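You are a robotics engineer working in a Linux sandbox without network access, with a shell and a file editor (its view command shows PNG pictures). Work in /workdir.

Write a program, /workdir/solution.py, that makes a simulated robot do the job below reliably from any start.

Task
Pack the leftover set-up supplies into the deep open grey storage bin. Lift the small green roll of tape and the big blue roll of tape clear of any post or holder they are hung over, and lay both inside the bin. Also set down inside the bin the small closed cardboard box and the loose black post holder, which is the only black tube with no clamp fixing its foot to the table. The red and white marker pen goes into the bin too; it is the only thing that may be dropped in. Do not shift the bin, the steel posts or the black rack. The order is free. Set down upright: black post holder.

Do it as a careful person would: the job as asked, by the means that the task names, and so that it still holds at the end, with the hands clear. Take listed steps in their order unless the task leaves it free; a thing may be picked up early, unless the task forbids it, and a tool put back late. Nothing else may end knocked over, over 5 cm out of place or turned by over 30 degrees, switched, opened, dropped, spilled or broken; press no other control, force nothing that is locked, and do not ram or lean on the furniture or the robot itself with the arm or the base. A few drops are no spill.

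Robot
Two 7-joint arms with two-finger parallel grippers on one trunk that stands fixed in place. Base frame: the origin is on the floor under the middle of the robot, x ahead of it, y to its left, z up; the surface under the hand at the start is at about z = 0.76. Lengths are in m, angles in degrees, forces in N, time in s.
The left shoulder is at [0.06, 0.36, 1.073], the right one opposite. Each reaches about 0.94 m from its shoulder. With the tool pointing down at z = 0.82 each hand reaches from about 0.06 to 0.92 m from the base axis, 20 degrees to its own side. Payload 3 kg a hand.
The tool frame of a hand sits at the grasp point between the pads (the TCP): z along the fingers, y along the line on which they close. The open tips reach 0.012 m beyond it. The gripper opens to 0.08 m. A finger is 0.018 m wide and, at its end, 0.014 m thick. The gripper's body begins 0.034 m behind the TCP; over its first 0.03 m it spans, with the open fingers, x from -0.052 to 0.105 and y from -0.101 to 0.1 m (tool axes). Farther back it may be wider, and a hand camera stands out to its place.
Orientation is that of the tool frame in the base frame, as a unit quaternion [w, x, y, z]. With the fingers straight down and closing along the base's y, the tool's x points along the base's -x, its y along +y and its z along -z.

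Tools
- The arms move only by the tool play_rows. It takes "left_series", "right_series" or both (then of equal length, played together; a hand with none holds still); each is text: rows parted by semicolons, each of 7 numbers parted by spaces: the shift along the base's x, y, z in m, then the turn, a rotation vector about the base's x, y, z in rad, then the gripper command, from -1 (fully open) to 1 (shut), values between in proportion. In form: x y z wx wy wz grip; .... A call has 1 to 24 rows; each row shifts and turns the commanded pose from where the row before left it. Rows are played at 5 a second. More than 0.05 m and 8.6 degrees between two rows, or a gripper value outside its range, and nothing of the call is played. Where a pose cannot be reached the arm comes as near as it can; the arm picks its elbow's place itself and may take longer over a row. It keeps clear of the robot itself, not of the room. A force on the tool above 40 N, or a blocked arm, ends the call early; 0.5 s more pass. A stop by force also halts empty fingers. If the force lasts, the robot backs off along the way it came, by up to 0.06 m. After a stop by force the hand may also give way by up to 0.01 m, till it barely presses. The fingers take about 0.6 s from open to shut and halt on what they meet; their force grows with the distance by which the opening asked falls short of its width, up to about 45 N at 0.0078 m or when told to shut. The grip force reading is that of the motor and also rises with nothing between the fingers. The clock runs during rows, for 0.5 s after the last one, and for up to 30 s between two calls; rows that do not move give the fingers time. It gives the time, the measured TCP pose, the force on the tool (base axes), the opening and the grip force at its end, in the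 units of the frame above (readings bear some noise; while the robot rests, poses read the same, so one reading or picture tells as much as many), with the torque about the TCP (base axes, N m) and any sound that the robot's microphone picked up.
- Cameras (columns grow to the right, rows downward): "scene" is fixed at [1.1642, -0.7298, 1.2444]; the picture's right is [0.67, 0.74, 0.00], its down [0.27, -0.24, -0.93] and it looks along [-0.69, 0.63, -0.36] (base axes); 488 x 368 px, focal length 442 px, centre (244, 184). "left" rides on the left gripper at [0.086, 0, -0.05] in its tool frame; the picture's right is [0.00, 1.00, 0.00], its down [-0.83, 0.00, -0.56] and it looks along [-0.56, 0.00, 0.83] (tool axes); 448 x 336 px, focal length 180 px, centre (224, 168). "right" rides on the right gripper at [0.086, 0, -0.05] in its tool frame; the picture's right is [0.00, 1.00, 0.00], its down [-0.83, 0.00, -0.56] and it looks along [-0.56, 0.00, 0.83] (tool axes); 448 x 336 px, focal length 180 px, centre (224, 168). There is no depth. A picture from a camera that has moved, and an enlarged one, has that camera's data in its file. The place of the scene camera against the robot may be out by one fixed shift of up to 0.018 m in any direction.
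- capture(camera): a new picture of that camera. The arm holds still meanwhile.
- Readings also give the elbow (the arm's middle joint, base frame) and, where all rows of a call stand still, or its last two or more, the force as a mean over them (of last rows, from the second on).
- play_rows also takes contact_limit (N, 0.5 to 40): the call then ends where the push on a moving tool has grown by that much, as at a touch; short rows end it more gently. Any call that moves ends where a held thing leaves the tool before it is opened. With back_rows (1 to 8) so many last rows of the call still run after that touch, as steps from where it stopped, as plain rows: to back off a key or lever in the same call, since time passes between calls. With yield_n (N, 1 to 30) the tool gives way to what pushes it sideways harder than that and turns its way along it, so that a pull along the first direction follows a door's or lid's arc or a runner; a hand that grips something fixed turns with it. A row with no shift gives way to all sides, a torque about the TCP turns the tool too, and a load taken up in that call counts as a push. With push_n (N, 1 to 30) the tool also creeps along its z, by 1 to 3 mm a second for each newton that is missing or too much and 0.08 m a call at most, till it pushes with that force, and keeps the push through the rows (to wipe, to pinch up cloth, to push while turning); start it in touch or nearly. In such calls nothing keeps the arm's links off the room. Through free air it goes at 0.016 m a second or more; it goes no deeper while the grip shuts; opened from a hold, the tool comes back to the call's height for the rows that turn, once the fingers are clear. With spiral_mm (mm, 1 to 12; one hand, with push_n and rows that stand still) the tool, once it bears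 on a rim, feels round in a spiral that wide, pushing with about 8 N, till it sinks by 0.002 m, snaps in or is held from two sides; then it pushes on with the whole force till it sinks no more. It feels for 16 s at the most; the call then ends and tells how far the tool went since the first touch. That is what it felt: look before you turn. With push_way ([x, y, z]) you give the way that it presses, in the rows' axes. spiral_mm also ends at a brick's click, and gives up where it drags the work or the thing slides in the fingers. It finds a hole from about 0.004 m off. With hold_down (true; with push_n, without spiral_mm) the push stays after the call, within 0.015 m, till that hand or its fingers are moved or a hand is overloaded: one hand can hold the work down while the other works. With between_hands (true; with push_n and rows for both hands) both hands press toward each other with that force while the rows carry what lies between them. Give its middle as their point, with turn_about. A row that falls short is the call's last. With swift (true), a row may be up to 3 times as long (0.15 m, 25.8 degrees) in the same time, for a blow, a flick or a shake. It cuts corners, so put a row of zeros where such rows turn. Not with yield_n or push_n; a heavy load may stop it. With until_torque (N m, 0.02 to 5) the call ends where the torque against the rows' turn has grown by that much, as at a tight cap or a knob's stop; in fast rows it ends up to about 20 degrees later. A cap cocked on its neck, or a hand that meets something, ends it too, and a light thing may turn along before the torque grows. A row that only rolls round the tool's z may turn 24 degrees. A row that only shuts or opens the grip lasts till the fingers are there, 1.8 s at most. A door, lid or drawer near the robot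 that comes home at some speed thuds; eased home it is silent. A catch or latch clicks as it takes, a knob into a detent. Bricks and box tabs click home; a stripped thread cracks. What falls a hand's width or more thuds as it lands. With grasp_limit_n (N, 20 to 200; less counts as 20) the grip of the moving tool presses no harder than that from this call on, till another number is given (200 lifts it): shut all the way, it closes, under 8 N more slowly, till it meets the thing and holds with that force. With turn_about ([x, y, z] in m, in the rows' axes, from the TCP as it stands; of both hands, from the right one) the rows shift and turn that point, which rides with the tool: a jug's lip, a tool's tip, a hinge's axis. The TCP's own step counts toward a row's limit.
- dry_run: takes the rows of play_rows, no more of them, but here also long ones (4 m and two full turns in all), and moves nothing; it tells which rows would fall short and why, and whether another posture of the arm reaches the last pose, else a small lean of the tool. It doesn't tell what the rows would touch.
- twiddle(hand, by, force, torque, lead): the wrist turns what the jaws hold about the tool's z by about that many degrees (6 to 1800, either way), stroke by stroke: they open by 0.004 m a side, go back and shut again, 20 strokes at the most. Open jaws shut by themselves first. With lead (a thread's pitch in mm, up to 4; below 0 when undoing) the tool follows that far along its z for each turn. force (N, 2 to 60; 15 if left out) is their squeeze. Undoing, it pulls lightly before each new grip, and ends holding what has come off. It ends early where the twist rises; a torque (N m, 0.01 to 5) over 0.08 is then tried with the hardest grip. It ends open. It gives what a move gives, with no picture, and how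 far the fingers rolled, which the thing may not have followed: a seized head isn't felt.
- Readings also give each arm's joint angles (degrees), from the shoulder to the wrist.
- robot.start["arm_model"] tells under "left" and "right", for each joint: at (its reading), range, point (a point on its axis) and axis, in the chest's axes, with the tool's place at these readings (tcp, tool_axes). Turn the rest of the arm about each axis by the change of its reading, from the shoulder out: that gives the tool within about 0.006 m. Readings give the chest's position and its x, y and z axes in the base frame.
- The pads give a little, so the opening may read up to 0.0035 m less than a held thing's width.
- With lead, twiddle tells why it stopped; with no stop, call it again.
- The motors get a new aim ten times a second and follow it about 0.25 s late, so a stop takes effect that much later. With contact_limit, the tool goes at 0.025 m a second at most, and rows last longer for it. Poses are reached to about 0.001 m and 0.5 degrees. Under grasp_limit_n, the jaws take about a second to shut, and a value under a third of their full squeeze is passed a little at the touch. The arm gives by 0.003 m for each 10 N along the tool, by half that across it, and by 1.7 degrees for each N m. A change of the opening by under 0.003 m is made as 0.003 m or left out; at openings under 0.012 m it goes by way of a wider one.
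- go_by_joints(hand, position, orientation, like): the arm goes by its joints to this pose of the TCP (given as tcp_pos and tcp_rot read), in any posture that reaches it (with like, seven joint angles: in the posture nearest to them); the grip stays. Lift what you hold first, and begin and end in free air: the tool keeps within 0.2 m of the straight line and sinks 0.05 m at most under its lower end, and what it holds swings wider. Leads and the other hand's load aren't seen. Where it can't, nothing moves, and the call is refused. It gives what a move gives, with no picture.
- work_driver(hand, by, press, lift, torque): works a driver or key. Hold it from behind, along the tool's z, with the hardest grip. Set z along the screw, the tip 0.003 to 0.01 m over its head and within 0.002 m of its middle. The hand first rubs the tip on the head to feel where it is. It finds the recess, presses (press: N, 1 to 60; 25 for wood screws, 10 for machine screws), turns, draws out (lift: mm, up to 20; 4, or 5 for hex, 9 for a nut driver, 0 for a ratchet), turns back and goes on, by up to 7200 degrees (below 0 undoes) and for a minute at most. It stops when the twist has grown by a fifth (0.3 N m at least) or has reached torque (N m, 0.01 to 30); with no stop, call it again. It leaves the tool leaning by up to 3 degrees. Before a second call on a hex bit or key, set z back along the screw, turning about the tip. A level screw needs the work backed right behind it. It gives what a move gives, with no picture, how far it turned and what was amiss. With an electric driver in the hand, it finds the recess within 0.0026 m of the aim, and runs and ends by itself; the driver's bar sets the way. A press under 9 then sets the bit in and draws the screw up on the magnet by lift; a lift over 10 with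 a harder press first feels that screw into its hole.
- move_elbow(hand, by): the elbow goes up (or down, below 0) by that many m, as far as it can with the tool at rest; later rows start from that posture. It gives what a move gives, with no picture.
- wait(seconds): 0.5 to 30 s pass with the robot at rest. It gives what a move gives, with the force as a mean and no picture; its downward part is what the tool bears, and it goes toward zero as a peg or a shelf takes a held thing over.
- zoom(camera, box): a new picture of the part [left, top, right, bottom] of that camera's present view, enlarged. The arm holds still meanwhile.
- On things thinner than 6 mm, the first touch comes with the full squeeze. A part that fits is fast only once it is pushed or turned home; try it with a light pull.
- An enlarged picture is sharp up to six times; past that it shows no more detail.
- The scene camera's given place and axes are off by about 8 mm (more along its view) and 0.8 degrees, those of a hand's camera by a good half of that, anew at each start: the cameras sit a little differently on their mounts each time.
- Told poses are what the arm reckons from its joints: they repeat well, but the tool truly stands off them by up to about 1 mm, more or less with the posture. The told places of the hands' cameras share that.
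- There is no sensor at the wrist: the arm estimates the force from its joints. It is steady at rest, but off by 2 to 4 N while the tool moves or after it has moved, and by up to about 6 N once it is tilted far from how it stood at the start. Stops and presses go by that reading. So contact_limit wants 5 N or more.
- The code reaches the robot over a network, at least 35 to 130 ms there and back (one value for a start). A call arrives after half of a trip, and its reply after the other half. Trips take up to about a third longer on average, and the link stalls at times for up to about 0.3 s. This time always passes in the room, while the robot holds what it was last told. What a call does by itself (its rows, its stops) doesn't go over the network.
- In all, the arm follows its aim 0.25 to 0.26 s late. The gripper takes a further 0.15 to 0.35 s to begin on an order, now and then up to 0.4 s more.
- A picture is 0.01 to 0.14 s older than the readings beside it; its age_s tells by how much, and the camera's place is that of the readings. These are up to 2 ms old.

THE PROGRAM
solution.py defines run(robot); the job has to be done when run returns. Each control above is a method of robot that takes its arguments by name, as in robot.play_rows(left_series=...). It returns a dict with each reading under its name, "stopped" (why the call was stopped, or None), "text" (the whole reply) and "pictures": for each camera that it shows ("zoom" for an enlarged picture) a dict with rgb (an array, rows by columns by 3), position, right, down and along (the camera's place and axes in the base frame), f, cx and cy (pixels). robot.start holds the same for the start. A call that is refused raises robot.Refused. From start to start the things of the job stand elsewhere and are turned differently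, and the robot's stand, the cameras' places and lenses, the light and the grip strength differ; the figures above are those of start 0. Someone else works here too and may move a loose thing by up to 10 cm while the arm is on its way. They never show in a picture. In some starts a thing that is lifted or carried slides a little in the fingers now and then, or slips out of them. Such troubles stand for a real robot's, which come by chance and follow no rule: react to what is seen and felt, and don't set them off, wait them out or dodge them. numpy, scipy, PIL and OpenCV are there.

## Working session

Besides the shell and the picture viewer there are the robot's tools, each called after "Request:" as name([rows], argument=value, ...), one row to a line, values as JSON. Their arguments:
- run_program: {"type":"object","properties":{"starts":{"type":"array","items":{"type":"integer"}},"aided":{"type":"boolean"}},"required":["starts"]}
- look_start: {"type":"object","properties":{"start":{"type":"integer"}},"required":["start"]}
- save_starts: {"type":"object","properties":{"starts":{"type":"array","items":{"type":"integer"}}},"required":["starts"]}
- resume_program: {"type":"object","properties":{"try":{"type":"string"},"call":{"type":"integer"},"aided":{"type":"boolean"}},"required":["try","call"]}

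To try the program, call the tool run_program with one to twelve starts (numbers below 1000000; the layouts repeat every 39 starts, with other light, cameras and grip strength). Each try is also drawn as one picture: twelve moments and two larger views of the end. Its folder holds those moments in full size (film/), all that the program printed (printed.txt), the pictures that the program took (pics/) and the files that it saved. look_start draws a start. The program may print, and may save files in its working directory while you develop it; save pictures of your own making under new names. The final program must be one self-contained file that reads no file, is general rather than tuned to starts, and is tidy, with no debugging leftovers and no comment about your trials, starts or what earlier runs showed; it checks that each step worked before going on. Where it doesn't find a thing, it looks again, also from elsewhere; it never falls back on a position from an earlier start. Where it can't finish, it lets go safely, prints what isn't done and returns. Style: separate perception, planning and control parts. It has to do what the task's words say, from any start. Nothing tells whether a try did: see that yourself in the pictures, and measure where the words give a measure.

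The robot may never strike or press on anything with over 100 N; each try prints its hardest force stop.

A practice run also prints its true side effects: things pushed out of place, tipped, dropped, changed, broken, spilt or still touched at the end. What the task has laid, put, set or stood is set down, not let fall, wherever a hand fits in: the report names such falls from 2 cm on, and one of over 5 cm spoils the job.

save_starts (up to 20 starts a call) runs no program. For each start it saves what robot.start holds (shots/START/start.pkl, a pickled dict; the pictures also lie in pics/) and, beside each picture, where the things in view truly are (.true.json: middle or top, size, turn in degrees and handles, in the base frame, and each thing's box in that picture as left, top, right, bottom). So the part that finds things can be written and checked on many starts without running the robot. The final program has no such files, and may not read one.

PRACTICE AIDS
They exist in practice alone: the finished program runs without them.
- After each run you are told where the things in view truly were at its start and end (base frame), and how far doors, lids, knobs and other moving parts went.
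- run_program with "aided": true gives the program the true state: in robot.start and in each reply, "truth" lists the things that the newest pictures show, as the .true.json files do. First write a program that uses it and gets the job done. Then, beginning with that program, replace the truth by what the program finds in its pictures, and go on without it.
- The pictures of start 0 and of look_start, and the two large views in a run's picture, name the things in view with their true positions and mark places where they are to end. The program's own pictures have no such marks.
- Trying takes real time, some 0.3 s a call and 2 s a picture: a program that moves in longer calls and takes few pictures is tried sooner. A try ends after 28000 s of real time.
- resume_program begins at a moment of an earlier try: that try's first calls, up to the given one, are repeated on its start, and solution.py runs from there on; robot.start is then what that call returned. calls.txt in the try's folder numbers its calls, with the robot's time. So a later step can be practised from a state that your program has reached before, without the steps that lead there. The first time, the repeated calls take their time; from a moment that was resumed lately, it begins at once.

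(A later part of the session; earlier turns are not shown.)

```bash
cd /workdir/dev && cat src/c_view.py src/d_find.py
```

```text
# ======================================================================================
# Perception: pictures, the table and what stands on it
# ======================================================================================

CELL = 0.002
CORNER = np.array([0.2, -0.85])
CELLS = np.stack(np.meshgrid(np.arange(440), np.arange(850), indexing="ij"), -1) * CELL + CORNER
HOLE_PITCH = 0.025


def cell_of(points):
    """Index into a map of the table for each point."""
    index = np.rint((points[..., :2] - CORNER) / CELL).astype(int)
    return index[..., 0].clip(0, CELLS.shape[0] - 1), index[..., 1].clip(0, CELLS.shape[1] - 1)


def disc(radius, cell=CELL):
    reach = np.arange(-round(radius / cell), round(radius / cell) + 1)
    return np.uint8(np.hypot(reach[:, None], reach) < reach[-1] + 0.3)


def blur(image, sigma):
    return cv2.GaussianBlur(image, (0, 0), sigma)


def sample(image, pixels):
    """Bilinear lookup at (column, row) positions of any shape; zero outside the image."""
    flat = pixels.reshape(-1, 2).astype(np.float32)
    padded = np.resize(flat, (len(flat) // 1024 + 1, 1024, 2))
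    values = cv2.remap(image, padded, None, cv2.INTER_LINEAR)
    return values.reshape(-1, *image.shape[2:])[:len(flat)].reshape(pixels.shape[:-1] + image.shape[2:])


class View:
    """A hand camera's picture, with the pose and opening of the hand that took it."""

    def __init__(self, picture, tool, gap):
        axes = np.stack([picture[key] for key in ("right", "down", "along")], 1)
        self.told = self.camera = frame(picture["position"] - TABLE, Rotation.from_matrix(axes).as_matrix())
        self.focal, self.centre = picture["f"], np.array([picture["cx"], picture["cy"]]) - 0.5
        self.rgb, self.tool, self.gap = np.asarray(picture["rgb"], np.float32), tool, gap
        self.log, self.fields = np.log(self.rgb + 12), {}

    def mount(self, error):
        """Correct the camera's pose by a shift and a turn in its own axes."""
        self.camera = self.told @ frame(error[:3], Rotation.from_rotvec(error[3:6]).as_matrix())
        return self

    @property
    def eye(self):
        return self.camera[:3, 3]

    def project(self, points):
        local = (points - self.eye) @ self.camera[:3, :3]
        return local[..., :2] * (self.focal / np.maximum(local[..., 2:], 1e-3)) + self.centre

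    def cast(self, pixels, height=0.0):
        """Where the rays through these pixels meet a level plane."""
        rays = vec(*((pixels - self.centre) / self.focal).T, 1) @ self.camera[:3, :3].T
        return self.eye + rays * ((height - self.eye[2]) / rays[..., 2:])

    @cached_property
    def unmasked(self):
        """One wherever the picture is not covered by the hand itself."""
        mask = np.ones(self.rgb.shape[:2], np.float32)
        near = self.gap / 2
        parts = [grid([-.022, .022], [-.2, .2], [-.033, -.06])]
        for sign in (-1, 1):
            pad = grid([-.0115, .0115], sign * np.array([near - .001, near + .016]), [.0135, -.012])
            link = np.hstack([grid([-.012, .012], sign * np.array([near + .006, near + .018]), [-.002]),
                              grid([-.013, .013], sign * np.array([near + .014, near + .036]), [-.034])])
            parts += [pad, link]
        for corners in parts:
            outline = self.project(carry(self.tool, vec(*corners))).clip(-9999, 9999)
            cv2.fillConvexPoly(mask, cv2.convexHull(outline.astype(np.int32)), 0)
        return mask

    @cached_property
    def colours(self):
        return colour_maps(self)

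    def edge_field(self, sigma):
        if sigma not in self.fields:
            self.fields[sigma] = edge_field(self.log, sigma, 0.025 / sigma)
        return self.fields[sigma]

    @cached_property
    def smooth(self):
        return blur(self.log, max(0.3, 0.4 * self.focal * CELL / self.eye[2]))

    def from_above(self):
        """The picture laid onto the table plane, and where it is valid."""
        pixels = self.project(vec(*np.moveaxis(CELLS, -1, 0), 0))
        valid = (sample(self.unmasked, pixels) > 0.99) & (norm(CELLS - self.eye[:2]) < 1.5 * self.eye[2])
        return sample(self.smooth, pixels), valid

    @cached_property
    def holes(self):
        """Pixels of the table's screw holes: dark dots with an even surround."""
        image, valid = self.from_above()
        grey = image.mean(2)
        dots, smooth = blur(grey, 2.5) - blur(grey, 0.9), blur(grey, 0.8)
        peaks = (dots == cv2.dilate(dots, disc(0.008))) & (dots > 0.035)
        i, j = np.nonzero(peaks & ndimage.binary_erosion(valid, iterations=7))
        around = np.radians(np.arange(0, 360, 22.5))
        ring = sample(smooth, vec(j[:, None] + 5 * np.cos(around), i[:, None] + 5 * np.sin(around)))
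        keep = (ring.std(1) < 0.09) & (ring.min(1) > smooth[i, j] + 0.05)
        i, j = i[keep], j[keep]
        offsets = [(low - high) / (2 * (low + high - 2 * dots[i, j]) - 1e-9)
                   for low, high in ((dots[i - 1, j], dots[i + 1, j]), (dots[i, j - 1], dots[i, j + 1]))]
        return self.project(vec(*(CELLS[i, j] + CELL * vec(*offsets)).T, 0))

    @cached_property
    def table_holes(self):
        """Places of the holes that lie on the lattice and have neighbours on it."""
        holes = self.cast(self.holes)
        holes = holes[norm(wrap(holes[:, :2] - lattice_phase(holes), HOLE_PITCH)) < 0.004]
        return holes[(np.abs(norm(holes[:, None] - holes) - 0.03) < 0.009).sum(1) >= 2]

    @cached_property
    def bare(self):
        """Map of where the picture shows bare table: like the surround of a hole close by."""
        image, valid = self.from_above()
        if len(self.table_holes) < 5:
            return np.zeros(valid.shape, bool)
        others = np.ones(valid.shape, bool)
        others[cell_of(self.table_holes)] = False
        distance, nearest = ndimage.distance_transform_edt(others, sampling=CELL, return_indices=True)
        colour = cv2.medianBlur(image, 5)
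        surround = cv2.medianBlur((image * 40).astype(np.uint8), 9)[tuple(nearest)] / 40
        alike = np.abs(colour - surround).max(2) < 0.2
        return valid & (distance < 0.021) & (alike | (distance < 0.007))

    def shadow(self, things):
        """Map of the table that these things, given as shapes and poses, cover in the picture."""
        covered = np.zeros(CELLS.shape[:2], np.uint8)
        for shape, pose in things:
            corners = carry(pose, shape.corners)
            drop = np.maximum(self.eye[2] - corners[:, 2:], 0.01)
            spots = (self.eye + (corners - self.eye) * self.eye[2] / drop)[:, :2]
            cv2.fillConvexPoly(covered, cv2.convexHull(np.int32((spots - CORNER)[:, ::-1] / CELL + 0.5)), 1)
        return covered


def lattice_waves(points):
    return np.exp(2j * np.pi * points[..., :2] / HOLE_PITCH)


def lattice_phase(points):
    return np.angle(lattice_waves(points).sum(-2)) * HOLE_PITCH / (2 * np.pi)


def calibrate(views):
    """A camera's mounting error: the one that lays the holes of all views onto one lattice."""
    views = [view for view in views if len(view.holes) > 20]
    spread = np.repeat([0.006, 0.01], 3)

    def holes(error):
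        return [view.mount(error).cast(view.holes) for view in views]

    def misfit(error, shared):
        spots = [np.vstack(holes(error))] if shared else holes(error)
        apart = [wrap(spot[:, :2] - lattice_phase(spot), HOLE_PITCH).ravel() / 0.001 for spot in spots]
        return np.r_[np.concatenate(apart), 2 * error / spread]

    def agreement(error):
        return np.abs(lattice_waves(np.vstack(holes(error))).mean(0)).mean() - 0.005 * np.sum((error / spread) ** 2)

    def refine(error, shared):
        return least_squares(misfit, error, args=(shared,), loss="soft_l1", x_scale=spread, max_nfev=30).x

    if not views:
        return np.zeros(6)
    error = refine(np.zeros(6), False)
    steps = np.arange(-0.015, 0.016, 0.003)
    error = refine(max(error + vec(*grid(steps, steps, 0, 0, 0, 0)), key=agreement), True)
    for view in views:
        view.mount(error)
    return error


def table_edge(views):
    """How far ahead the table begins: at its first row of holes."""
    ahead = np.sort(np.concatenate([view.table_holes[:, 0] for view in views]))
    return ahead[5] if len(ahead) > 50 else CORNER[0]


class Clutter:
    """Everything else on the table. Space is free along each sight line to bare table, and
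    where nothing but a known thing was ever seen through it."""

    FREE, SEEN, STRANGE = 1, 2, 4
    LEVELS = np.arange(0, 0.2, 0.005)

    def __init__(self):
        self.marks = np.zeros((len(self.LEVELS), *CELLS.shape[:2]), np.uint8)
        self.edge, self.known = CORNER[0], None

    def add(self, view, things):
        valid, shadow = view.from_above()[1], view.shadow(things)
        strange = valid & ~view.bare & (cv2.dilate(shadow, disc(0.008)) == 0)
        marks = np.uint8(self.FREE * (view.bare & (shadow == 0)) + self.SEEN * valid + self.STRANGE * strange)
        for layer, level in zip(self.marks, self.LEVELS[self.LEVELS < view.eye[2] - 0.02]):
            scale = view.eye[2] / (view.eye[2] - level)
            row, column = (view.eye[:2] - CORNER) / CELL * (1 - scale)
            layer |= cv2.warpAffine(marks, np.array([[scale, 0, column], [0, scale, row]]),
                                    marks.shape[::-1], flags=cv2.INTER_NEAREST | cv2.WARP_INVERSE_MAP)
        self.known = None

    def heights(self):
        """Upper bound on the height of what stands on each cell."""
        if self.known is None:
            self.known = np.zeros(CELLS.shape[:2], np.float32)
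            standing = np.uint8(CELLS[..., 0] > self.edge + 0.02)
            on_table = standing.copy()
            for layer, level in zip(self.marks, self.LEVELS):
                solid = np.uint8((layer == 0) | (layer == self.SEEN + self.STRANGE)) & on_table
                standing = cv2.morphologyEx(solid & cv2.dilate(standing, disc(0.002)), cv2.MORPH_OPEN, disc(0.002))
                self.known[standing > 0] = level + self.LEVELS[1]
        return self.known
# ======================================================================================
# Perception: finding a thing and fitting its model to the pictures' edges
# ======================================================================================

def ramp(values, low, high):
    return np.clip((values - low) / (high - low), 0, 1)


def colour_maps(view):
    """For each kind of surface, how much each pixel looks like it."""
    red, green, blue = cv2.split(blur(view.log, 0.7))
    light = (red + green + blue) / 3
    rows, columns = np.indices(light.shape)
    bare = view.bare[cell_of(view.cast(vec(columns.ravel(), rows.ravel())))].reshape(light.shape)
    shade = (np.median(light[bare]) if bare.any() else np.percentile(light, 70)) - light
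    solid, black = 1.0 - bare, ramp(shade, 0.5, 0.9)
    reddish = ramp(np.minimum(red - green, red - blue + 0.25), 0.2, 0.45)
    maps = dict(solid=solid, black=black, red=reddish, white=(1 - reddish) * (1 - black),
                card=solid * (1 - ramp(shade, 0.9, 1.3)) * (1 - ramp(green - np.maximum(red, blue), 0.1, 0.2)),
                blue=solid * ramp(blue - red, 0.1, 0.35),
                green=ramp(np.minimum(green - red, 2 * green - red - blue), 0.08, 0.25))
    return {name: image.astype(np.float32) for name, image in maps.items()}


def edge_field(image, sigma, floor):
    """For each pixel, how clearly an edge runs there: cosine and sine of twice its normal's angle."""
    down, right = np.gradient(blur(image, sigma), axis=(0, 1))
    xx, xy, yy = (blur(dot(a, b), 0.7) for a, b in ((right, right), (right, down), (down, down)))
    return np.dstack([xx - yy, 2 * xy]) / (xx + yy + floor ** 2)[..., None]


def double_angle(normals):
    x, y = np.moveaxis(unit(normals), -1, 0)
    return vec(x * x - y * y, 2 * x * y)


class Finder:
    """Finds things in views that show one state of the room; covers are (shape, pose) that may hide them."""

    PAD = 40

    def __init__(self, views, covers=()):
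        self.views, self.covers, self.planes = views, covers, {}

    def plane(self, height, colour=None):
        """The views' mean edge field, or colour, on a level plane; a map of every second cell."""
        key = round(height, 3), colour
        if key not in self.planes:
            cells = CELLS[::2, ::2] if colour else CELLS
            total, weight = 0, 0.7 if len(self.views) > 2 else 0.01
            for view in self.views:
                pixels = view.project(vec(cells[..., 0], cells[..., 1], height))
                valid = (sample(view.unmasked, pixels) > 0.99) & (norm(cells - view.eye[:2]) < 1.5 * view.eye[2])
                valid = cv2.erode(valid.astype(np.float32), np.ones((3, 3)))[..., None]
                if colour:
                    image = sample(view.colours[colour], pixels)[..., None]
                else:
                    image = edge_field(sample(view.smooth, pixels), 0.7, 0.03)
                total, weight = total + image * valid, weight + valid
            image = total / weight
            self.planes[key] = [np.pad(c if colour else blur(c, 0.7)[::2, ::2], self.PAD) for c in np.moveaxis(image, -1, 0)]
        return self.planes[key]

    def guesses(self, shape, lie, area, count):
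        """Poses where the thing, seen from above in one of its rests, matches best."""
        resting, period = lie
        edges = move_edges(resting, shape.edges(resting, 10 * UP))
        edges = edges[(np.abs(edges[:, 1, 2]) < 0.3) & (edges[:, 0, 2] > 0.4 * edges[:, 0, 2].max())]
        rows, columns = np.nonzero(area[::2, ::2])
        top, left, height, width = rows.min(), columns.min(), np.ptp(rows) + 1, np.ptp(columns) + 1
        step = np.degrees(0.005 / norm(edges[:, 0, :2]).max())
        best, best_yaw = np.full((height, width), -9.0), np.zeros((height, width))
        for yaw in np.arange(0, period or 1, step):
            pose = frame(rotation=turned(yaw))
            turned_edges = move_edges(pose, edges)
            normals = double_angle(vec(turned_edges[:, 1, 0], -turned_edges[:, 1, 1]))
            terms = [(point, None, normal / len(edges)) for point, normal in zip(turned_edges[:, 0], normals)]
            terms += [(point, colour, [0.6 / len(points) / len(shape.paint)])
                      for colour, points in shape.paint for point in carry(pose @ resting, points)]
            score = np.zeros((height, width), np.float32)
            for point, colour, weights in terms:
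                row, column = np.rint(point[:2] / (2 * CELL)).astype(int) + (top, left) + self.PAD
                level = round(point[2] / 0.008) * 0.008 if colour else round(point[2] / 0.002) * 0.002
                for image, weight in zip(self.plane(level, colour), weights):
                    score += np.float32(weight) * image[row:row + height, column:column + width]
            best_yaw[score > best] = yaw
            best = np.maximum(best, score)
        peaks = (best == ndimage.maximum_filter(best, 7)) & area[::2, ::2][top:top + height, left:left + width]
        ranked = np.argwhere(peaks)[np.argsort(-best[peaks])[:count]]
        return [frame((*CELLS[2 * (i + top), 2 * (j + left)], 0), turned(best_yaw[i, j])) @ resting for i, j in ranked]

    def in_sight(self, view, points):
        seen = sample(view.unmasked, view.project(points)) > 0.99
        for shape, pose in self.covers:
            seen &= ~shape.hides(carry(inverse(pose), points), carry(inverse(pose), view.eye[None])[0])
        return seen

    def outlines(self, shape, pose):
        """Each view that shows the thing, with the edges that it shows and its pixels to the metre."""
        for view in self.views:
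            edges = shape.edges(pose, view.eye)
            seen = self.in_sight(view, carry(pose, edges[:, 0]))
            if seen.sum() > 0.15 * len(edges) and norm(pose[:2, 3] - view.eye[:2]) < 1.5 * view.eye[2]:
                yield view, edges[seen], view.focal / norm(pose[:3, 3] - view.eye)

    def match(self, shape, pose, variants=None, slack=0.0006):
        """How well the pictures show the thing at a pose, or at each of many variants of it."""
        poses = pose if variants is None else variants
        total, count = np.zeros(poses.shape[:-2]), 20
        for view, edges, scale in self.outlines(shape, pose):
            sigma = max(0.6, slack * scale)
            pixels = view.project(carry(poses, edges[:, 0]))
            along = view.project(carry(poses, edges[:, 0] + 0.001 * edges[:, 1])) - pixels
            fits = -dot(sample(view.edge_field(round(sigma, 1)), pixels), double_angle(along)).mean(-1)
            for colour, points in shape.paint:
                shown = self.in_sight(view, carry(pose, points))
                if shown.any():
                    fits += 0.6 / len(shape.paint) * sample(view.colours[colour], view.project(carry(poses, points[shown]))).mean(-1)
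            total, count = total + fits * len(edges), count + len(edges)
        return total / count

    def fit(self, shape, pose, freedom, reach=0.005):
        """Move the model onto the edges in the pictures. Each row of freedom is a shift and
        a turn about the thing's origin that it may make, as large as is to be expected."""
        moved = np.zeros(len(freedom))
        for span in (reach, 0.6 * reach, 0.002, 0.001):
            parts = [self.crossings(*outline, pose, freedom, span) for outline in self.outlines(shape, pose)]
            if not parts:
                break
            offsets, strengths, slopes = map(np.vstack, zip(*parts))
            step = np.zeros(len(freedom))
            for width in np.repeat([0.5, 0.35, 0.25], 3):
                weights = strengths * np.exp(-0.5 * ((offsets - (slopes @ step)[:, None]) / width) ** 2)
                target = dot(weights, offsets) / (weights.sum(1) + 1e-9)
                trust = slopes.T * weights.sum(1) / (weights.sum(1) + 0.3)
                step = np.linalg.solve(trust @ slopes + np.eye(len(step)), trust @ target - moved)
            moved += step
            pose = nudged(pose, step @ freedom)
        return pose

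    @staticmethod
    def crossings(view, edges, scale, pose, freedom, span):
        """Picture edges across each model edge: their offsets and strengths, and how the model's
        edge moves with each freedom; offsets are in units of the span that was searched."""
        span = max(span * scale, 2.0)
        pixels = view.project(carry(pose, edges[:, 0]))
        along = unit(view.project(carry(pose, edges[:, 0] + 0.001 * edges[:, 1])) - pixels)
        across = along[:, ::-1] * (1, -1)
        offsets = np.linspace(-1, 1, 41)
        lines = pixels[:, None] + span * offsets[:, None] * across[:, None]
        image, half = blur(view.log, max(0.6, span / 12)), max(0.6, span / 12) * across[:, None]
        beside = lines + np.linspace(-0.002, 0.002, 5)[:, None, None, None] * scale * along[:, None]
        contrast = norm((sample(image, beside + half) - sample(image, beside - half)).mean(0))
        peaks = (contrast == ndimage.maximum_filter1d(contrast, 7, axis=1)) & (np.abs(offsets) < 1)
        strengths = peaks * contrast ** 2 / (contrast ** 2 + 0.08 ** 2)
        slopes = dot(view.project(carry(nudged(pose, 0.01 * freedom), edges[:, 0])) - pixels, across).T
        return np.broadcast_to(offsets, strengths.shape), strengths, slopes / 0.01 / span

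    def best_fit(self, shape, guesses, freedom, reach=0.005):
        poses = [self.fit(shape, pose, freedom, reach) for pose in guesses]
        return max((Sighting(pose, float(self.match(shape, pose))) for pose in poses), key=lambda found: found.match)

    def search(self, shape, area, rests):
        """The best pose within an area."""
        return self.best_fit(shape, [pose for lie in rests for pose in self.guesses(shape, lie, area, 3)], ON_TOP)

    def hunt(self, shape, pose, freedom):
        """The best pose close to an expected one, within about twice each freedom."""
        scatter = np.random.default_rng(0).normal(size=(1500, len(freedom))) @ freedom
        variants = nudged(pose, scatter)
        guesses = [pose]
        for guess in variants[np.argsort(-self.match(shape, pose, variants, 0.0025))[:4]]:
            close = nudged(guess, 0.25 * scatter[:300])
            guesses.append(close[np.argmax(self.match(shape, guess, close, 0.0012))])
        return self.best_fit(shape, guesses, freedom, 0.003)

    def spin(self, shape, pose, freedom):
        """The best pose with any turn about the thing's own z axis."""
        poses = pose @ frame(rotation=turned(np.arange(0, 360, 15)))
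        ranked = np.argsort([-self.match(shape, guess, slack=0.001) for guess in poses])
        return self.best_fit(shape, poses[ranked[:4]], freedom, 0.003)


@dataclass
class Sighting:
    pose: np.ndarray
    match: float


ON_TOP = np.diag([0.01, 0.01, 0, 0, 0, 0.2])[[0, 1, 5]]
LOOSE = np.diag([0.006, 0.006, 0.005, 0.12, 0.12, 0.12])
```

```bash
cd /workdir/dev && cat src/e_scene.py src/f_kin.py
```

```text
# ======================================================================================
# Perception: what is known about the room
# ======================================================================================

SUPPLIES = GREEN, HOLDER, BLUE, BOX, MARKER
WORK_AREA = (CELLS[..., 0] > 0.34) & (CELLS[..., 0] < 0.96) & (np.abs(CELLS[..., 1]) < 0.72)
GOOD_MATCH = {BIN: 0.9, BLUE: 0.8, GREEN: 0.7, BOX: 0.7, HOLDER: 0.7, MARKER: 0.8}


class Scene:
    """Where the bin and the supplies are, and what else stands on the table."""

    def __init__(self):
        self.poses, self.clutter = {}, Clutter()

    def things(self):
        return list(self.poses.items())

    def in_bin(self, shape):
        """Whether all of a thing lies within the bin's walls."""
        if shape not in self.poses:
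            return False
        corners = carry(inverse(self.poses[BIN]) @ self.poses[shape], shape.corners)
        return bool((np.abs(corners) < (0.08, 0.122, 0.125)).all())

    def packed(self, shape):
        return self.in_bin(shape) and (shape is not HOLDER or self.poses[shape][2, 2] > 0.98)

    def finder(self, views, shape):
        return Finder(views, [(BIN, self.poses[BIN])] if BIN in self.poses and shape is not BIN else [])

    def survey(self, views):
        """Find everything in the first views of the table."""
        finder = Finder(views)
        for shape in (BIN, *SUPPLIES):
            found = finder.search(shape, WORK_AREA & ~self.taken(shape), shape.rests[-1:] if shape is GREEN else shape.rests[:1])
            if found.match > GOOD_MATCH[shape]:
                self.poses[shape] = found.pose
        self.note_post()
        self.clutter.edge = table_edge(views)
        for view in views:
            self.clutter.add(view, self.things())

    def taken(self, shape):
        """Map of where other things stand; the holder and a tape may stand one within the other."""
        taken = np.zeros(CELLS.shape[:2], np.uint8)
        for other, pose in self.things():
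            if other is not shape and {other, shape} - {HOLDER, BLUE, GREEN, POST}:
                cv2.fillConvexPoly(taken, cv2.convexHull(np.int32(cell_of(carry(pose, other.corners))).T[:, ::-1].copy()), 1)
        return taken > 0

    def hung(self, shape):
        pose = self.poses[shape]
        return shape is GREEN and POST in self.poses and norm((pose - self.poses[POST])[:2, 3]) < 0.02

    def note_post(self):
        """The steel post hardly shows, but a tape that hangs aslant has it against its raised side."""
        if GREEN in self.poses and not self.in_bin(GREEN) and slant(self.poses[GREEN][:3, 2]) > 10:
            pose = self.poses[GREEN]
            downhill = unit(pose[:3, 2] * np.sign(pose[2, 2]) * (1, 1, 0))
            self.poses[POST] = frame(pose[:3, 3] * (1, 1, 0) - 0.006 * downhill)

    def confirm(self, shape, views):
        """Fit a thing where it is thought to be."""
        finder, pose = self.finder(views, shape), self.poses[shape]
        lies_flat = abs(carry(pose, shape.corners)[:, 2].min()) < 0.002 and not self.hung(shape)
        freedom = ON_TOP if lies_flat else LOOSE
        found = finder.best_fit(shape, [pose], freedom)
        return finder.spin(shape, found.pose, freedom) if shape is HOLDER and lies_flat and pose[2, 2] > 0.9 else found

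    def update(self, shape, views, around):
        """Find a thing in new views, where it was or else near a point; tells whether it was found."""
        found = self.confirm(shape, views) if shape in self.poses else None
        if found is None or found.match < GOOD_MATCH[shape]:
            area = WORK_AREA & ~self.taken(shape) & (norm(CELLS - around[:2]) < 0.22)
            found = self.finder(views, shape).search(shape, area, shape.rests)
        if found.match < GOOD_MATCH[shape]:
            return False
        self.poses[shape] = found.pose
        return True

    def settled(self, shape, views, expected):
        """Find a thing that was let go in the bin; tells whether it was found."""
        freedom = LOOSE * ((4, 4, 2, 1.5, 1.5, 1.5) if shape is MARKER else (1, 1, 0.5, 0.5, 0.5, 1))
        found = self.finder(views, shape).hunt(shape, expected, freedom)
        self.poses[shape] = found.pose
        return found.match


def in_hand(shape, view, held):
    """Find a held thing between the fingers; the pose is given and returned in the tool's axes."""
    spread = np.diag([0.005, 0.001, 0.004, 0.03, 0.15, 0.03])
    freedom = (spread.reshape(6, 2, 3) @ view.tool[:3, :3].T).reshape(6, 6)
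    found = Finder([view]).hunt(shape, view.tool @ held, freedom)
    return Sighting(inverse(view.tool) @ found.pose, found.match)


# ======================================================================================
# Planning: how an arm stands
# ======================================================================================

@dataclass
class Posture:
    """spare: reach left over; bend: angle between forearm and tool; roll: last joint, from
    mid-range; room: distance from where the pillar may stand."""
    spare: np.ndarray
    bend: np.ndarray
    roll: np.ndarray
    elbow: np.ndarray
    room: np.ndarray

    def strain(self):
        """Nothing for an easy posture, infinite for one that the arm cannot take."""
        able = (self.spare > 0.012) & (self.bend > 14) & (np.abs(self.roll) < 152)
        strain = 1 - ramp(self.spare, 0.012, 0.04) + 1 - ramp(self.bend, 14, 28) + ramp(np.abs(self.roll), 130, 152)
        return np.where(able, strain + 3 * (1 - ramp(self.room, -0.02, 0.025)), np.inf)


class Kinematics:
    """One arm with its elbow up. The right elbow points inward, away from the pillar that stands
    before the table's right corner."""

    def __init__(self, start, hand):
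        self.model = model = {key: np.array(value) for key, value in start["arm_model"][hand].items()}
        self.side, self.elbow_heading = SIDE[hand], {"left": None, "right": 35.0}[hand]
        self.points = points = model["point"] + start["chest position"] - TABLE
        self.tool = frame(model["tcp"] + start["chest position"] - TABLE, model["tool_axes"].T)
        self.shoulder = points[1]
        self.upper, self.fore = norm(points[3] - points[1]), norm(points[5] - points[3])
        self.crook = np.arccos(abs(model["axis"][4] @ unit(points[5] - points[3])))
        self.upper_crook = np.arccos(abs(model["axis"][2] @ unit(points[3] - points[1])))
        to_tool = self.tool[:3, 3] - points[5]
        self.length = abs(to_tool @ model["axis"][6])
        self.offset = np.sqrt(to_tool @ to_tool - self.length ** 2)
        self.roll_middle = model["range"][6].mean()
        self.pillar = np.array([(0.175, -1.0), (0.455, -0.44)])

    def set_table_edge(self, edge):
        self.pillar[:, 0] = edge - 0.19, edge - 0.1

    def posture(self, poses):
        """How the arm stands at each of these tool poses."""
        x, y, z, position = np.moveaxis(poses[..., :3, :], -1, 0)
        flange = position - self.length * z - self.shoulder
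        forearm, swivel = unit(flange * (1, 1, 0)), 0.0
        for _ in range(8):
            outward = unit(forearm - dot(forearm, z)[..., None] * z)
            wrist = flange - self.offset * outward
            span, along = norm(wrist)[..., None], unit(wrist)
            corner = np.arccos(np.clip((span ** 2 + self.fore ** 2 - self.upper ** 2) / (2 * span * self.fore), -1, 0.9999))
            middle, radius = span - self.fore * np.cos(corner), self.fore * np.sin(corner)
            leftward = unit(np.cross(UP, along))
            upward = np.cross(along, leftward)
            if self.elbow_heading is not None:
                aside = turned(self.elbow_heading)[:, 1:2]
                upper_arm = along / np.tan(np.arctan2(radius, middle) + self.upper_crook) + np.cos(swivel) * upward
                sine = -(upper_arm @ aside) / (leftward @ aside)
                swivel = np.arcsin(np.clip(sine, -0.5, 0.5))
            across = np.cos(swivel) * upward + np.sin(swivel) * leftward
            forearm = np.cos(corner + self.crook) * along - np.sin(corner + self.crook) * across
        roll = -self.side * heading(vec(-dot(outward, x), dot(outward, y)))
        elbow = middle * along + radius * across
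        balls = np.stack([elbow + 0.06 * np.cross(along, across), (elbow + wrist) / 2, wrist, flange])[..., :2] + self.shoulder[:2]
        room = norm(balls - balls.clip(*self.pillar)).T - (0.06, 0.075, 0.085, 0.085)
        return Posture(spare=self.upper + self.fore - span[..., 0], bend=np.degrees(np.arccos(dot(forearm, z).clip(-1, 1))),
                       roll=wrap(roll - self.roll_middle), elbow=self.shoulder + elbow, room=room.min(-1))

    def bearing(self, pose):
        return heading(pose[..., :3, 3] - self.shoulder)

    def joints(self, pose):
        """Joint angles for one tool pose."""
        posture, inward = self.posture(pose), -self.side * self.bearing(pose)
        first = inward if self.elbow_heading is None else self.elbow_heading
        seed = np.array([first, 25, inward - first, 100, 0, posture.bend, posture.roll + self.roll_middle])

        def misfit(angles):
            turns = unit(self.model["axis"]) * np.radians(angles - self.model["at"])[:, None]
            links = [np.eye(4)]
            for point, rotation in zip(self.points, Rotation.from_rotvec(turns).as_matrix()):
                links.append(links[-1] @ frame(point - rotation @ point, rotation))
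            elbow = carry(links[3], self.points[3:4])[0]
            return np.r_[(links[7] @ self.tool - pose)[:3].ravel(), 0.3 * (elbow - posture.elbow),
                         4e-4 * (angles[0] - first), 2e-5 * (angles - seed)]

        low, high = self.model["range"].T
        return least_squares(misfit, np.clip(seed, low + 1, high - 1), bounds=(low, high), x_scale=30, max_nfev=60).x

    def route(self, start, goal):
        """Waypoints from start to goal, the hand turning the way that the last joint allows."""
        first, last = angles_of(start), angles_of(goal)
        turn = self.side * (self.posture(goal).roll - self.posture(start).roll) + self.bearing(goal) - self.bearing(start)
        last[0] = first[0] + turn + wrap(last[0] - first[0] - turn)
        count = 4 * int(max(norm(goal[:3, 3] - start[:3, 3]) / 0.22, abs(last[0] - first[0]) / 90) + 1) + 1
        path = frame(np.linspace(start[:3, 3], goal[:3, 3], count), aim(*np.linspace(first, last, count).T))
        shortfall = np.maximum(0.03 - self.posture(path).spare, 0)
        path = shifted(path, unit((self.shoulder - path[:, :3, 3]) * (1, 1, 0)) * shortfall[:, None])
        wanted = min(0.015, self.posture(start).room, self.posture(goal).room) - 0.002
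        detour = np.zeros(count)
        for _ in range(8):
            detour += 0.03 * (self.posture(shifted(path, vec(0, detour, 0))).room < wanted)
        detour = ndimage.maximum_filter1d(detour, 3)
        keep = (np.arange(count) % 4 == 0) | (detour > 0)
        return [*shifted(path, vec(0, detour, 0))[1:-1][keep[1:-1]], goal]
```

```bash
cd /workdir/dev && cat src/g_plan.py src/h_arm.py
```

```text
# ======================================================================================
# Planning: room on the table, grips and places
# ======================================================================================

OPEN = 0.08
RELEASE = 0.009
CRUISE = 0.23
CAMERA_AT = np.array([0.086, 0, -0.05])
REGRIP_COST = 25


class Terrain:
    """Heights around a level origin, in its axes, on a grid of 1 mm."""

    HALF = 450

    def __init__(self, origin, clutter, things, without=None):
        self.origin, self.grown = origin, {}
        axis = np.arange(-self.HALF, self.HALF) / 1000
        self.heights = clutter[cell_of(carry(origin, vec(*grid(axis, axis, 0))))].reshape(len(axis), -1)
        skins = {shape: carry(inverse(origin) @ pose, shape.skin) for shape, pose in things}
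        for skin in skins.values():
            footprint = cv2.convexHull(np.int32(np.rint(skin[:, 1::-1] * 1000) + self.HALF))
            cv2.fillConvexPoly(self.heights, footprint, 0)
            cv2.polylines(self.heights, [footprint], True, 0, 12)
        skins.pop(without, None)
        for skin in skins.values():
            skin = skin[np.abs(skin[:, :2]).max(1) < axis[-1]]
            np.maximum.at(self.heights.ravel(), self.index(skin + self.HALF / 1000), np.float32(skin[:, 2]))
        self.heights[self.heights > BIN_FLOOR + 0.001] += 0.0015

    def index(self, points):
        return np.rint(points[..., :2] * 1000).astype(np.int32) @ np.int32([2 * self.HALF, 1])

    def lowest(self, points, spots, margin):
        """For each spot, how low a body made of these points can be brought straight down over it."""
        if margin not in self.grown:
            self.grown[margin] = cv2.dilate(self.heights, disc(margin, 0.001)).ravel()
        cells = self.index(spots + self.HALF / 1000)[:, None] + self.index(points)
        return (self.grown[margin].take(cells, mode="clip") - np.float32(points[:, 2])).max(1)

    def admits(self, tool, gap, margin):
        """Whether the hand can come straight down to this pose."""
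        points = carry(inverse(self.origin) @ tool, hand_points(round(gap, 3)))
        return self.lowest(points, np.zeros((1, 2)), margin)[0] < -0.0005


def opening_for(width):
    return min(width + 0.02, OPEN)


def grips(shape, pose):
    """Tool poses that hold a thing, each with the width between the pads and a cost."""
    level = shape.level(pose)

    def around(direction, position, rotation):
        return frame(pose[:3, 3], level.T @ turned(heading(direction))) @ frame(position, rotation)

    if shape is GREEN:
        yaw, tilt = grid(np.arange(0, 360, 15), [16, 8, 24, 0])
        return around(level[2], (0, 0, 0.01), aim(yaw, tilt)), 0.062, np.abs(tilt - 12) / 40
    if shape is BLUE:
        yaw, side, tilt = grid(np.arange(0, 360, 15), [-1, 1], [14, 22, 4])
        position = turned(yaw)[..., 1] * 0.047 * side[:, None] + 0.012 * UP
        return around(level[2], position, aim(yaw, tilt)), 0.018, np.abs(tilt - 14) / 40
    if shape is MARKER:
        yaw, along, tilt, roll = grid([0, 180], [0, -0.015, 0.015, -0.03, 0.03], [0, 12, 25, 35], [0, -10, 10])
        position = vec(along, 0, 0.005 + tilt / 1e4 * (tilt < 30) + np.abs(roll) / 3300)
        cost = np.abs(along) / 0.02 + tilt / 20 + np.abs(roll) / 6
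        return around(pose[:3, 2], position, aim(yaw, tilt, roll)), 0.0166, cost
    if shape is BOX:
        corners = BOX.corners @ (level @ pose[:3, :3]).T
        edge = max((corners[4] - corners[0], corners[2] - corners[0]), key=lambda e: norm(e[:2]))
        half = (corners @ turned(heading(edge))).max(0)
        yaw, along, tilt = grid([0, 90, 180, 270], [0, -0.012, 0.012, -0.024, 0.024], [14, 4, 22, 32, 42])
        width = 2 * np.where(yaw % 180, half[0], half[1])
        position = turned(yaw)[..., 0] * along[:, None] + (half[2] - 0.006) * UP
        cost = np.where(width < 0.07, np.abs(along) / 0.03 + np.abs(tilt - 14) / 20, np.inf)
        return around(edge, position, aim(yaw, tilt)), width, cost
    if slant(pose[:3, 2]) > 45:
        tilt = np.array([42.0, 50.0])
        return frame(pose[:3, 3] + 0.005 * UP, aim(heading(pose[:3, 2]), tilt)), 0.0244, 0 * tilt
    yaw, tilt = grid([0, 180, 90, 270, -15, 15, 165, 195], [12, 5, 20])
    over_knob = yaw % 180 == 90
    cost = 0.5 * over_knob + np.abs(wrap(yaw, 90)) / 30 + np.abs(tilt - 12) / 30
    return pose @ frame(vec(0.007 * over_knob, 0, 0.026), aim(yaw, tilt)), np.where(over_knob, 0.039, 0.0244), cost


@dataclass
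class Place:
    """Where the tool lets go, how far the thing's middle then sinks, and where it comes to rest."""
    cost: float = np.inf
    tool: np.ndarray = None
    fall: float = 0.0
    rest: np.ndarray = None


class Placing:
    """Ways to set down a thing that is held as it is, with the tool at the given pose."""

    LEANS = {HOLDER: ([0], [0]), BOX: ([-6, 0, 6], [-16, -8, 0, 8, 16]), MARKER: ([-12, 0, 12], [0])}
    TAPE_LEANS = [-8, 0, 8, 16], [-18, -9, 0, 9, 18]

    def __init__(self, shape, pose, tool, width):
        self.shape, self.held = shape, inverse(tool) @ pose
        self.level = angles_of(frame(rotation=shape.level(pose) @ tool[:3, :3])) * (0, 1, 1)
        self.hand = hand_points(round(width + RELEASE, 3)) - self.held[:3, 3]
        self.body = shape.probes @ self.held[:3, :3].T
        self.leans = self.LEANS.get(shape, self.TAPE_LEANS)

    def resting(self, terrain, yaw, spots):
        """Height of the thing's middle at rest on each spot, and a cost for lying on or close to others."""
        body = self.body @ aim(yaw, *self.level[1:]).T
        height, roomy = terrain.lowest(body, spots, 0.002), terrain.lowest(body, spots, 0.005)
        raised = height + body[:, 2].min() - BIN_FLOOR
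        if self.shape is MARKER:
            return height, np.where(raised < 0.056, (roomy > height + 0.01) + raised / 0.03, np.inf)
        stacked = np.where((raised < 0.056) & (self.shape is not HOLDER), 12 + raised / 0.01, np.inf)
        return height, np.where(raised < 0.002, roomy > height + 0.002, stacked)

    def rate(self, terrain, yaws, leans, spots, wish, keep):
        """Tool poses, resting poses and costs for these hand yaws, leans and the best of these spots."""
        tools, rests, costs = [], [], []
        for yaw in yaws:
            height, cost = self.resting(terrain, yaw, spots)
            cost = cost + wish(spots)
            best = np.argsort(cost)[:min(keep, np.isfinite(cost).sum())]
            near, height, cost = spots[best], height[best], cost[best]
            for tilt, roll in zip(*grid(*leans)):
                rotation = aim(*self.level + (yaw, tilt, roll))
                hand, body = self.hand @ rotation.T, self.body @ rotation.T
                hand = hand[hand[:, 2] < 0.13]
                touch = terrain.lowest(body, near, 0.002)
                stop = np.maximum(terrain.lowest(hand, near, 0.002) + 0.001, touch)
                tight = terrain.lowest(hand, near, 0.004) - stop
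                costs.append(cost + self.fall_cost(stop - height, stop - touch) + ramp(tight, 0, 0.02)
                             + (abs(tilt) + abs(roll)) / 40)
                tools.append(frame(vec(*near.T, stop) - rotation @ self.held[:3, 3], rotation))
                rests.append(frame(vec(*near.T, height), aim(yaw, *self.level[1:]) @ self.held[:3, :3]))
        return terrain.origin @ np.vstack(tools), terrain.origin @ np.vstack(rests), np.concatenate(costs)

    def fall_cost(self, sinking, drop):
        if self.shape is MARKER:
            return sinking / 0.03
        if self.shape is HOLDER:
            return np.where(drop < 0.002, 0, np.inf)
        return np.where(sinking < 0.04, (np.maximum(sinking, 0) + drop) / 0.01 + np.maximum(sinking - 0.02, 0) / 0.004, np.inf)

    def best(self, options, kinematics):
        tools, rests, costs = options
        ranked = np.argsort(costs)[:np.isfinite(costs).sum()]
        if not len(ranked):
            return Place()
        costs = costs[ranked] + approach_strain(kinematics, tools[ranked])
        tool, resting = tools[ranked[costs.argmin()]], rests[ranked[costs.argmin()]]
        return Place(costs.min(), tool, (tool @ self.held - resting)[2, 3], resting)

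    def in_bin(self, terrain):
        """Options all over the bin. The hand fits in only lengthwise; the pen is let go across it."""
        yaws = np.add.outer([0, 180], [-9, 0, 9]).ravel() + 90 * (self.shape is MARKER)
        spots = vec(*grid(np.arange(-0.056, 0.057, 0.004), np.arange(-0.096, 0.097, 0.004)))
        return self.rate(terrain, yaws, self.leans, spots, self.slot, 120)

    def slot(self, spots):
        """The tapes lie one within the other at the back, so that holder and box have the front."""
        across, along = np.abs(spots[:, 0]), spots[:, 1]
        if self.shape is HOLDER:
            return np.maximum(0.05 - across, 0) / 0.004 + np.abs(along + 0.076) / 0.01
        if self.shape is BOX:
            return np.abs(across - 0.02) / 0.02 + np.abs(along + 0.07) / 0.02
        if self.shape is MARKER:
            return across / 0.03 + np.abs(along - 0.038) / 0.01
        return np.maximum(across - 0.01, 0) / 0.0015 + np.maximum(0.025 - along, 0) / 0.003 + np.abs(along - 0.025) / 0.01

    def refined(self, terrain, place, kinematics):
        """The best place in the bin close to a rough one."""
        for step in (1.0, 0.5):
            if place.tool is None:
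                break
            tool = inverse(terrain.origin) @ place.tool
            yaw, tilt, roll = angles_of(tool) - self.level
            leans = [np.unique(np.clip(angle + step * np.array([-4, 0, 4]), min(span), max(span)).round(1))
                     for angle, span in zip((tilt, roll), self.leans)]
            spots = (tool @ self.held)[:2, 3].round(3) + 0.002 * step * vec(*grid(range(-3, 4), range(-3, 4)))
            options = self.rate(terrain, yaw + step * np.array([-4, 0, 4]), leans, spots, self.slot, 49)
            place = min(place, self.best(options, kinematics), key=lambda option: option.cost)
        return place


def approach_strain(kinematics, tools):
    """Strain of the arm at these poses and on the way down to them."""
    return np.maximum(kinematics.posture(tools).strain(), kinematics.posture(at_height(tools, CRUISE)).strain())


def terrain_round(scene, origin, without=None):
    return Terrain(origin, scene.clutter.heights(), scene.things(), without)


@dataclass
class Pick:
    cost: float = np.inf
    hand: str = None
    tool: np.ndarray = None
    width: float = 0.0


def plan_pick(scene, shape, arms):
    """The hand and grip with which the thing is best picked up and then set down in the bin."""
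    pose = scene.poses[shape]
    origin = frame(pose[:3, 3] * (1, 1, 0))
    everything, others = terrain_round(scene, origin), terrain_round(scene, origin, shape)
    inside = terrain_round(scene, scene.poses[BIN], shape)
    tools, widths, costs = grips(shape, pose)
    widths, picks = np.broadcast_to(widths, costs.shape), []
    strains = {hand: approach_strain(kinematics, tools) for hand, kinematics in arms.items()}
    for index in np.flatnonzero(np.isfinite(costs + np.minimum(*strains.values()))):
        tool, gap = tools[index], opening_for(widths[index])
        if everything.admits(tool, gap, 0.002) and others.admits(tool, gap, 0.004):
            cost = costs[index] + sum(0.6 for margin in (0.007, 0.012, 0.02) if not others.admits(tool, gap, margin))
            cost += abs(angles_of(tool)[2]) / 10
            picks += [Pick(cost + strains[hand][index], hand, tool, widths[index]) for hand in arms]
    best, tried = Pick(), {}
    for pick in sorted(picks, key=lambda option: option.cost):
        if pick.cost + 1 >= best.cost:
            break
        held = inverse(pick.tool) @ pose
        key = pick.hand, *np.rint(held[:3, 3] / 0.002), *np.rint(np.abs(held[:3, 2]) * 20)
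        if key not in tried:
            tried[key] = plan_place(Placing(shape, pose, pick.tool, pick.width), inside, arms[pick.hand]).cost
        pick.cost += min(tried[key], REGRIP_COST)
        best = min(best, pick, key=lambda option: option.cost)
    return best


def plan_place(placing, terrain, kinematics):
    return placing.refined(terrain, placing.best(placing.in_bin(terrain), kinematics), kinematics)


def plan_views(kinematics, point, count=3):
    """Tool poses from which the hand's camera sees a point on the table from different sides."""
    yaw, tilt, standoff = grid(np.arange(0, 360, 20), [8, 18, 28], [0.13, 0.08, 0.03, -0.03, -0.1])
    rotation = aim(yaw, tilt)
    position = point - turned(yaw)[..., 0] * standoff[:, None] - rotation @ CAMERA_AT
    tools = frame(vec(position[:, 0], position[:, 1], CRUISE), rotation)
    posture = kinematics.posture(tools)
    costs = posture.strain() + (0.13 - standoff) / 0.05 + np.abs(tilt - 18) / 40
    chosen = []
    while len(chosen) < count and np.isfinite(costs).any():
        chosen.append(costs.argmin())
        costs = costs + 6 * ramp(np.abs(wrap(yaw - yaw[chosen[-1]])), 115, 40)
    return tools[sorted(chosen, key=lambda index: posture.roll[index])]


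# ======================================================================================
# Control: one arm
# ======================================================================================

PARK = {"left": frame((0.36, 0.36, 0.6), aim(0)), "right": frame((0.36, -0.22, 0.6), aim(0))}


class Setback(Exception):
    """A step did not work out; the thing has to be looked for and taken anew."""


class Arm:
    def __init__(self, robot, hand):
        self.robot, self.hand, self.reading = robot, hand, robot.start
        self.kinematics = Kinematics(robot.start, hand)
        self.opening, self.mounting = OPEN, np.zeros(6)

    @property
    def pose(self):
        rotation = Rotation.from_quat(np.roll(self.reading[self.hand + "_tcp_rot"], -1)).as_matrix()
        return frame(self.reading[self.hand + "_tcp_pos"] - TABLE, rotation)

    @property
    def gap(self):
        return self.reading[self.hand + "_finger_gap"]

    def view(self, reply=None):
        picture = (reply or self.robot.capture(camera=self.hand))["pictures"][self.hand]
        return View(picture, self.pose, self.gap).mount(self.mounting)

    def play(self, steps, **options):
        """Play shifts and turns; tells whether all of them were played."""
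        rows = np.c_[steps, np.full(len(steps), np.clip(1 - 2 * self.opening / OPEN, -1, 1))]
        for first in range(0, len(rows), 24):
            series = ";".join(" ".join(f"{value:.6f}" for value in row) for row in rows[first:first + 24])
            self.reading = self.robot.play_rows(**{self.hand + "_series": series}, **options)
            if self.reading["stopped"]:
                return False
        return True

    def move(self, goal, step=0.03, **options):
        """Go straight to a pose; tells whether nothing stopped the hand."""
        shift = goal[:3, 3] - self.pose[:3, 3]
        turn = Rotation.from_matrix(goal[:3, :3] @ self.pose[:3, :3].T).as_rotvec()
        count = int(max(norm(shift) / step, np.degrees(norm(turn)) / 6)) + 1
        return self.play(np.tile(np.r_[shift, turn] / count, (count, 1)), **options)

    def feel(self, goal):
        """Go slowly to a pose and stop at a touch; tells whether there was none."""
        return self.move(goal, 0.005, contact_limit=6)

    def rise(self, height=CRUISE, step=0.02):
        climb = height - self.pose[2, 3]
        return climb < 0.005 or self.move(shifted(self.pose, UP * climb), step)

    def travel(self, goal):
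        """Go to a pose above everything on the table."""
        if not self.rise():
            raise Setback("the hand was stopped on its way up")
        for waypoint in self.kinematics.route(self.pose, goal):
            try:
                self.reading = self.robot.go_by_joints(
                    hand=self.hand, position=list(waypoint[:3, 3] + TABLE), like=list(self.kinematics.joints(waypoint)),
                    orientation=list(np.roll(Rotation.from_matrix(waypoint[:3, :3]).as_quat(), 1)))
            except self.robot.Refused:
                self.move(waypoint)
            if self.reading["stopped"]:
                raise Setback("the hand was stopped on its way")
        if norm(self.pose[:3, 3] - goal[:3, 3]) > 0.01:
            raise Setback("the hand fell short")

    def park(self):
        if norm(self.pose[:3, 3] - PARK[self.hand][:3, 3]) > 0.02:
            self.travel(PARK[self.hand])

    def open(self, opening):
        self.opening = opening
        self.play(np.zeros((1, 6)))

    def shut(self, force):
        self.opening = 0.0
        self.play(np.zeros((3, 6)), grasp_limit_n=force)
```

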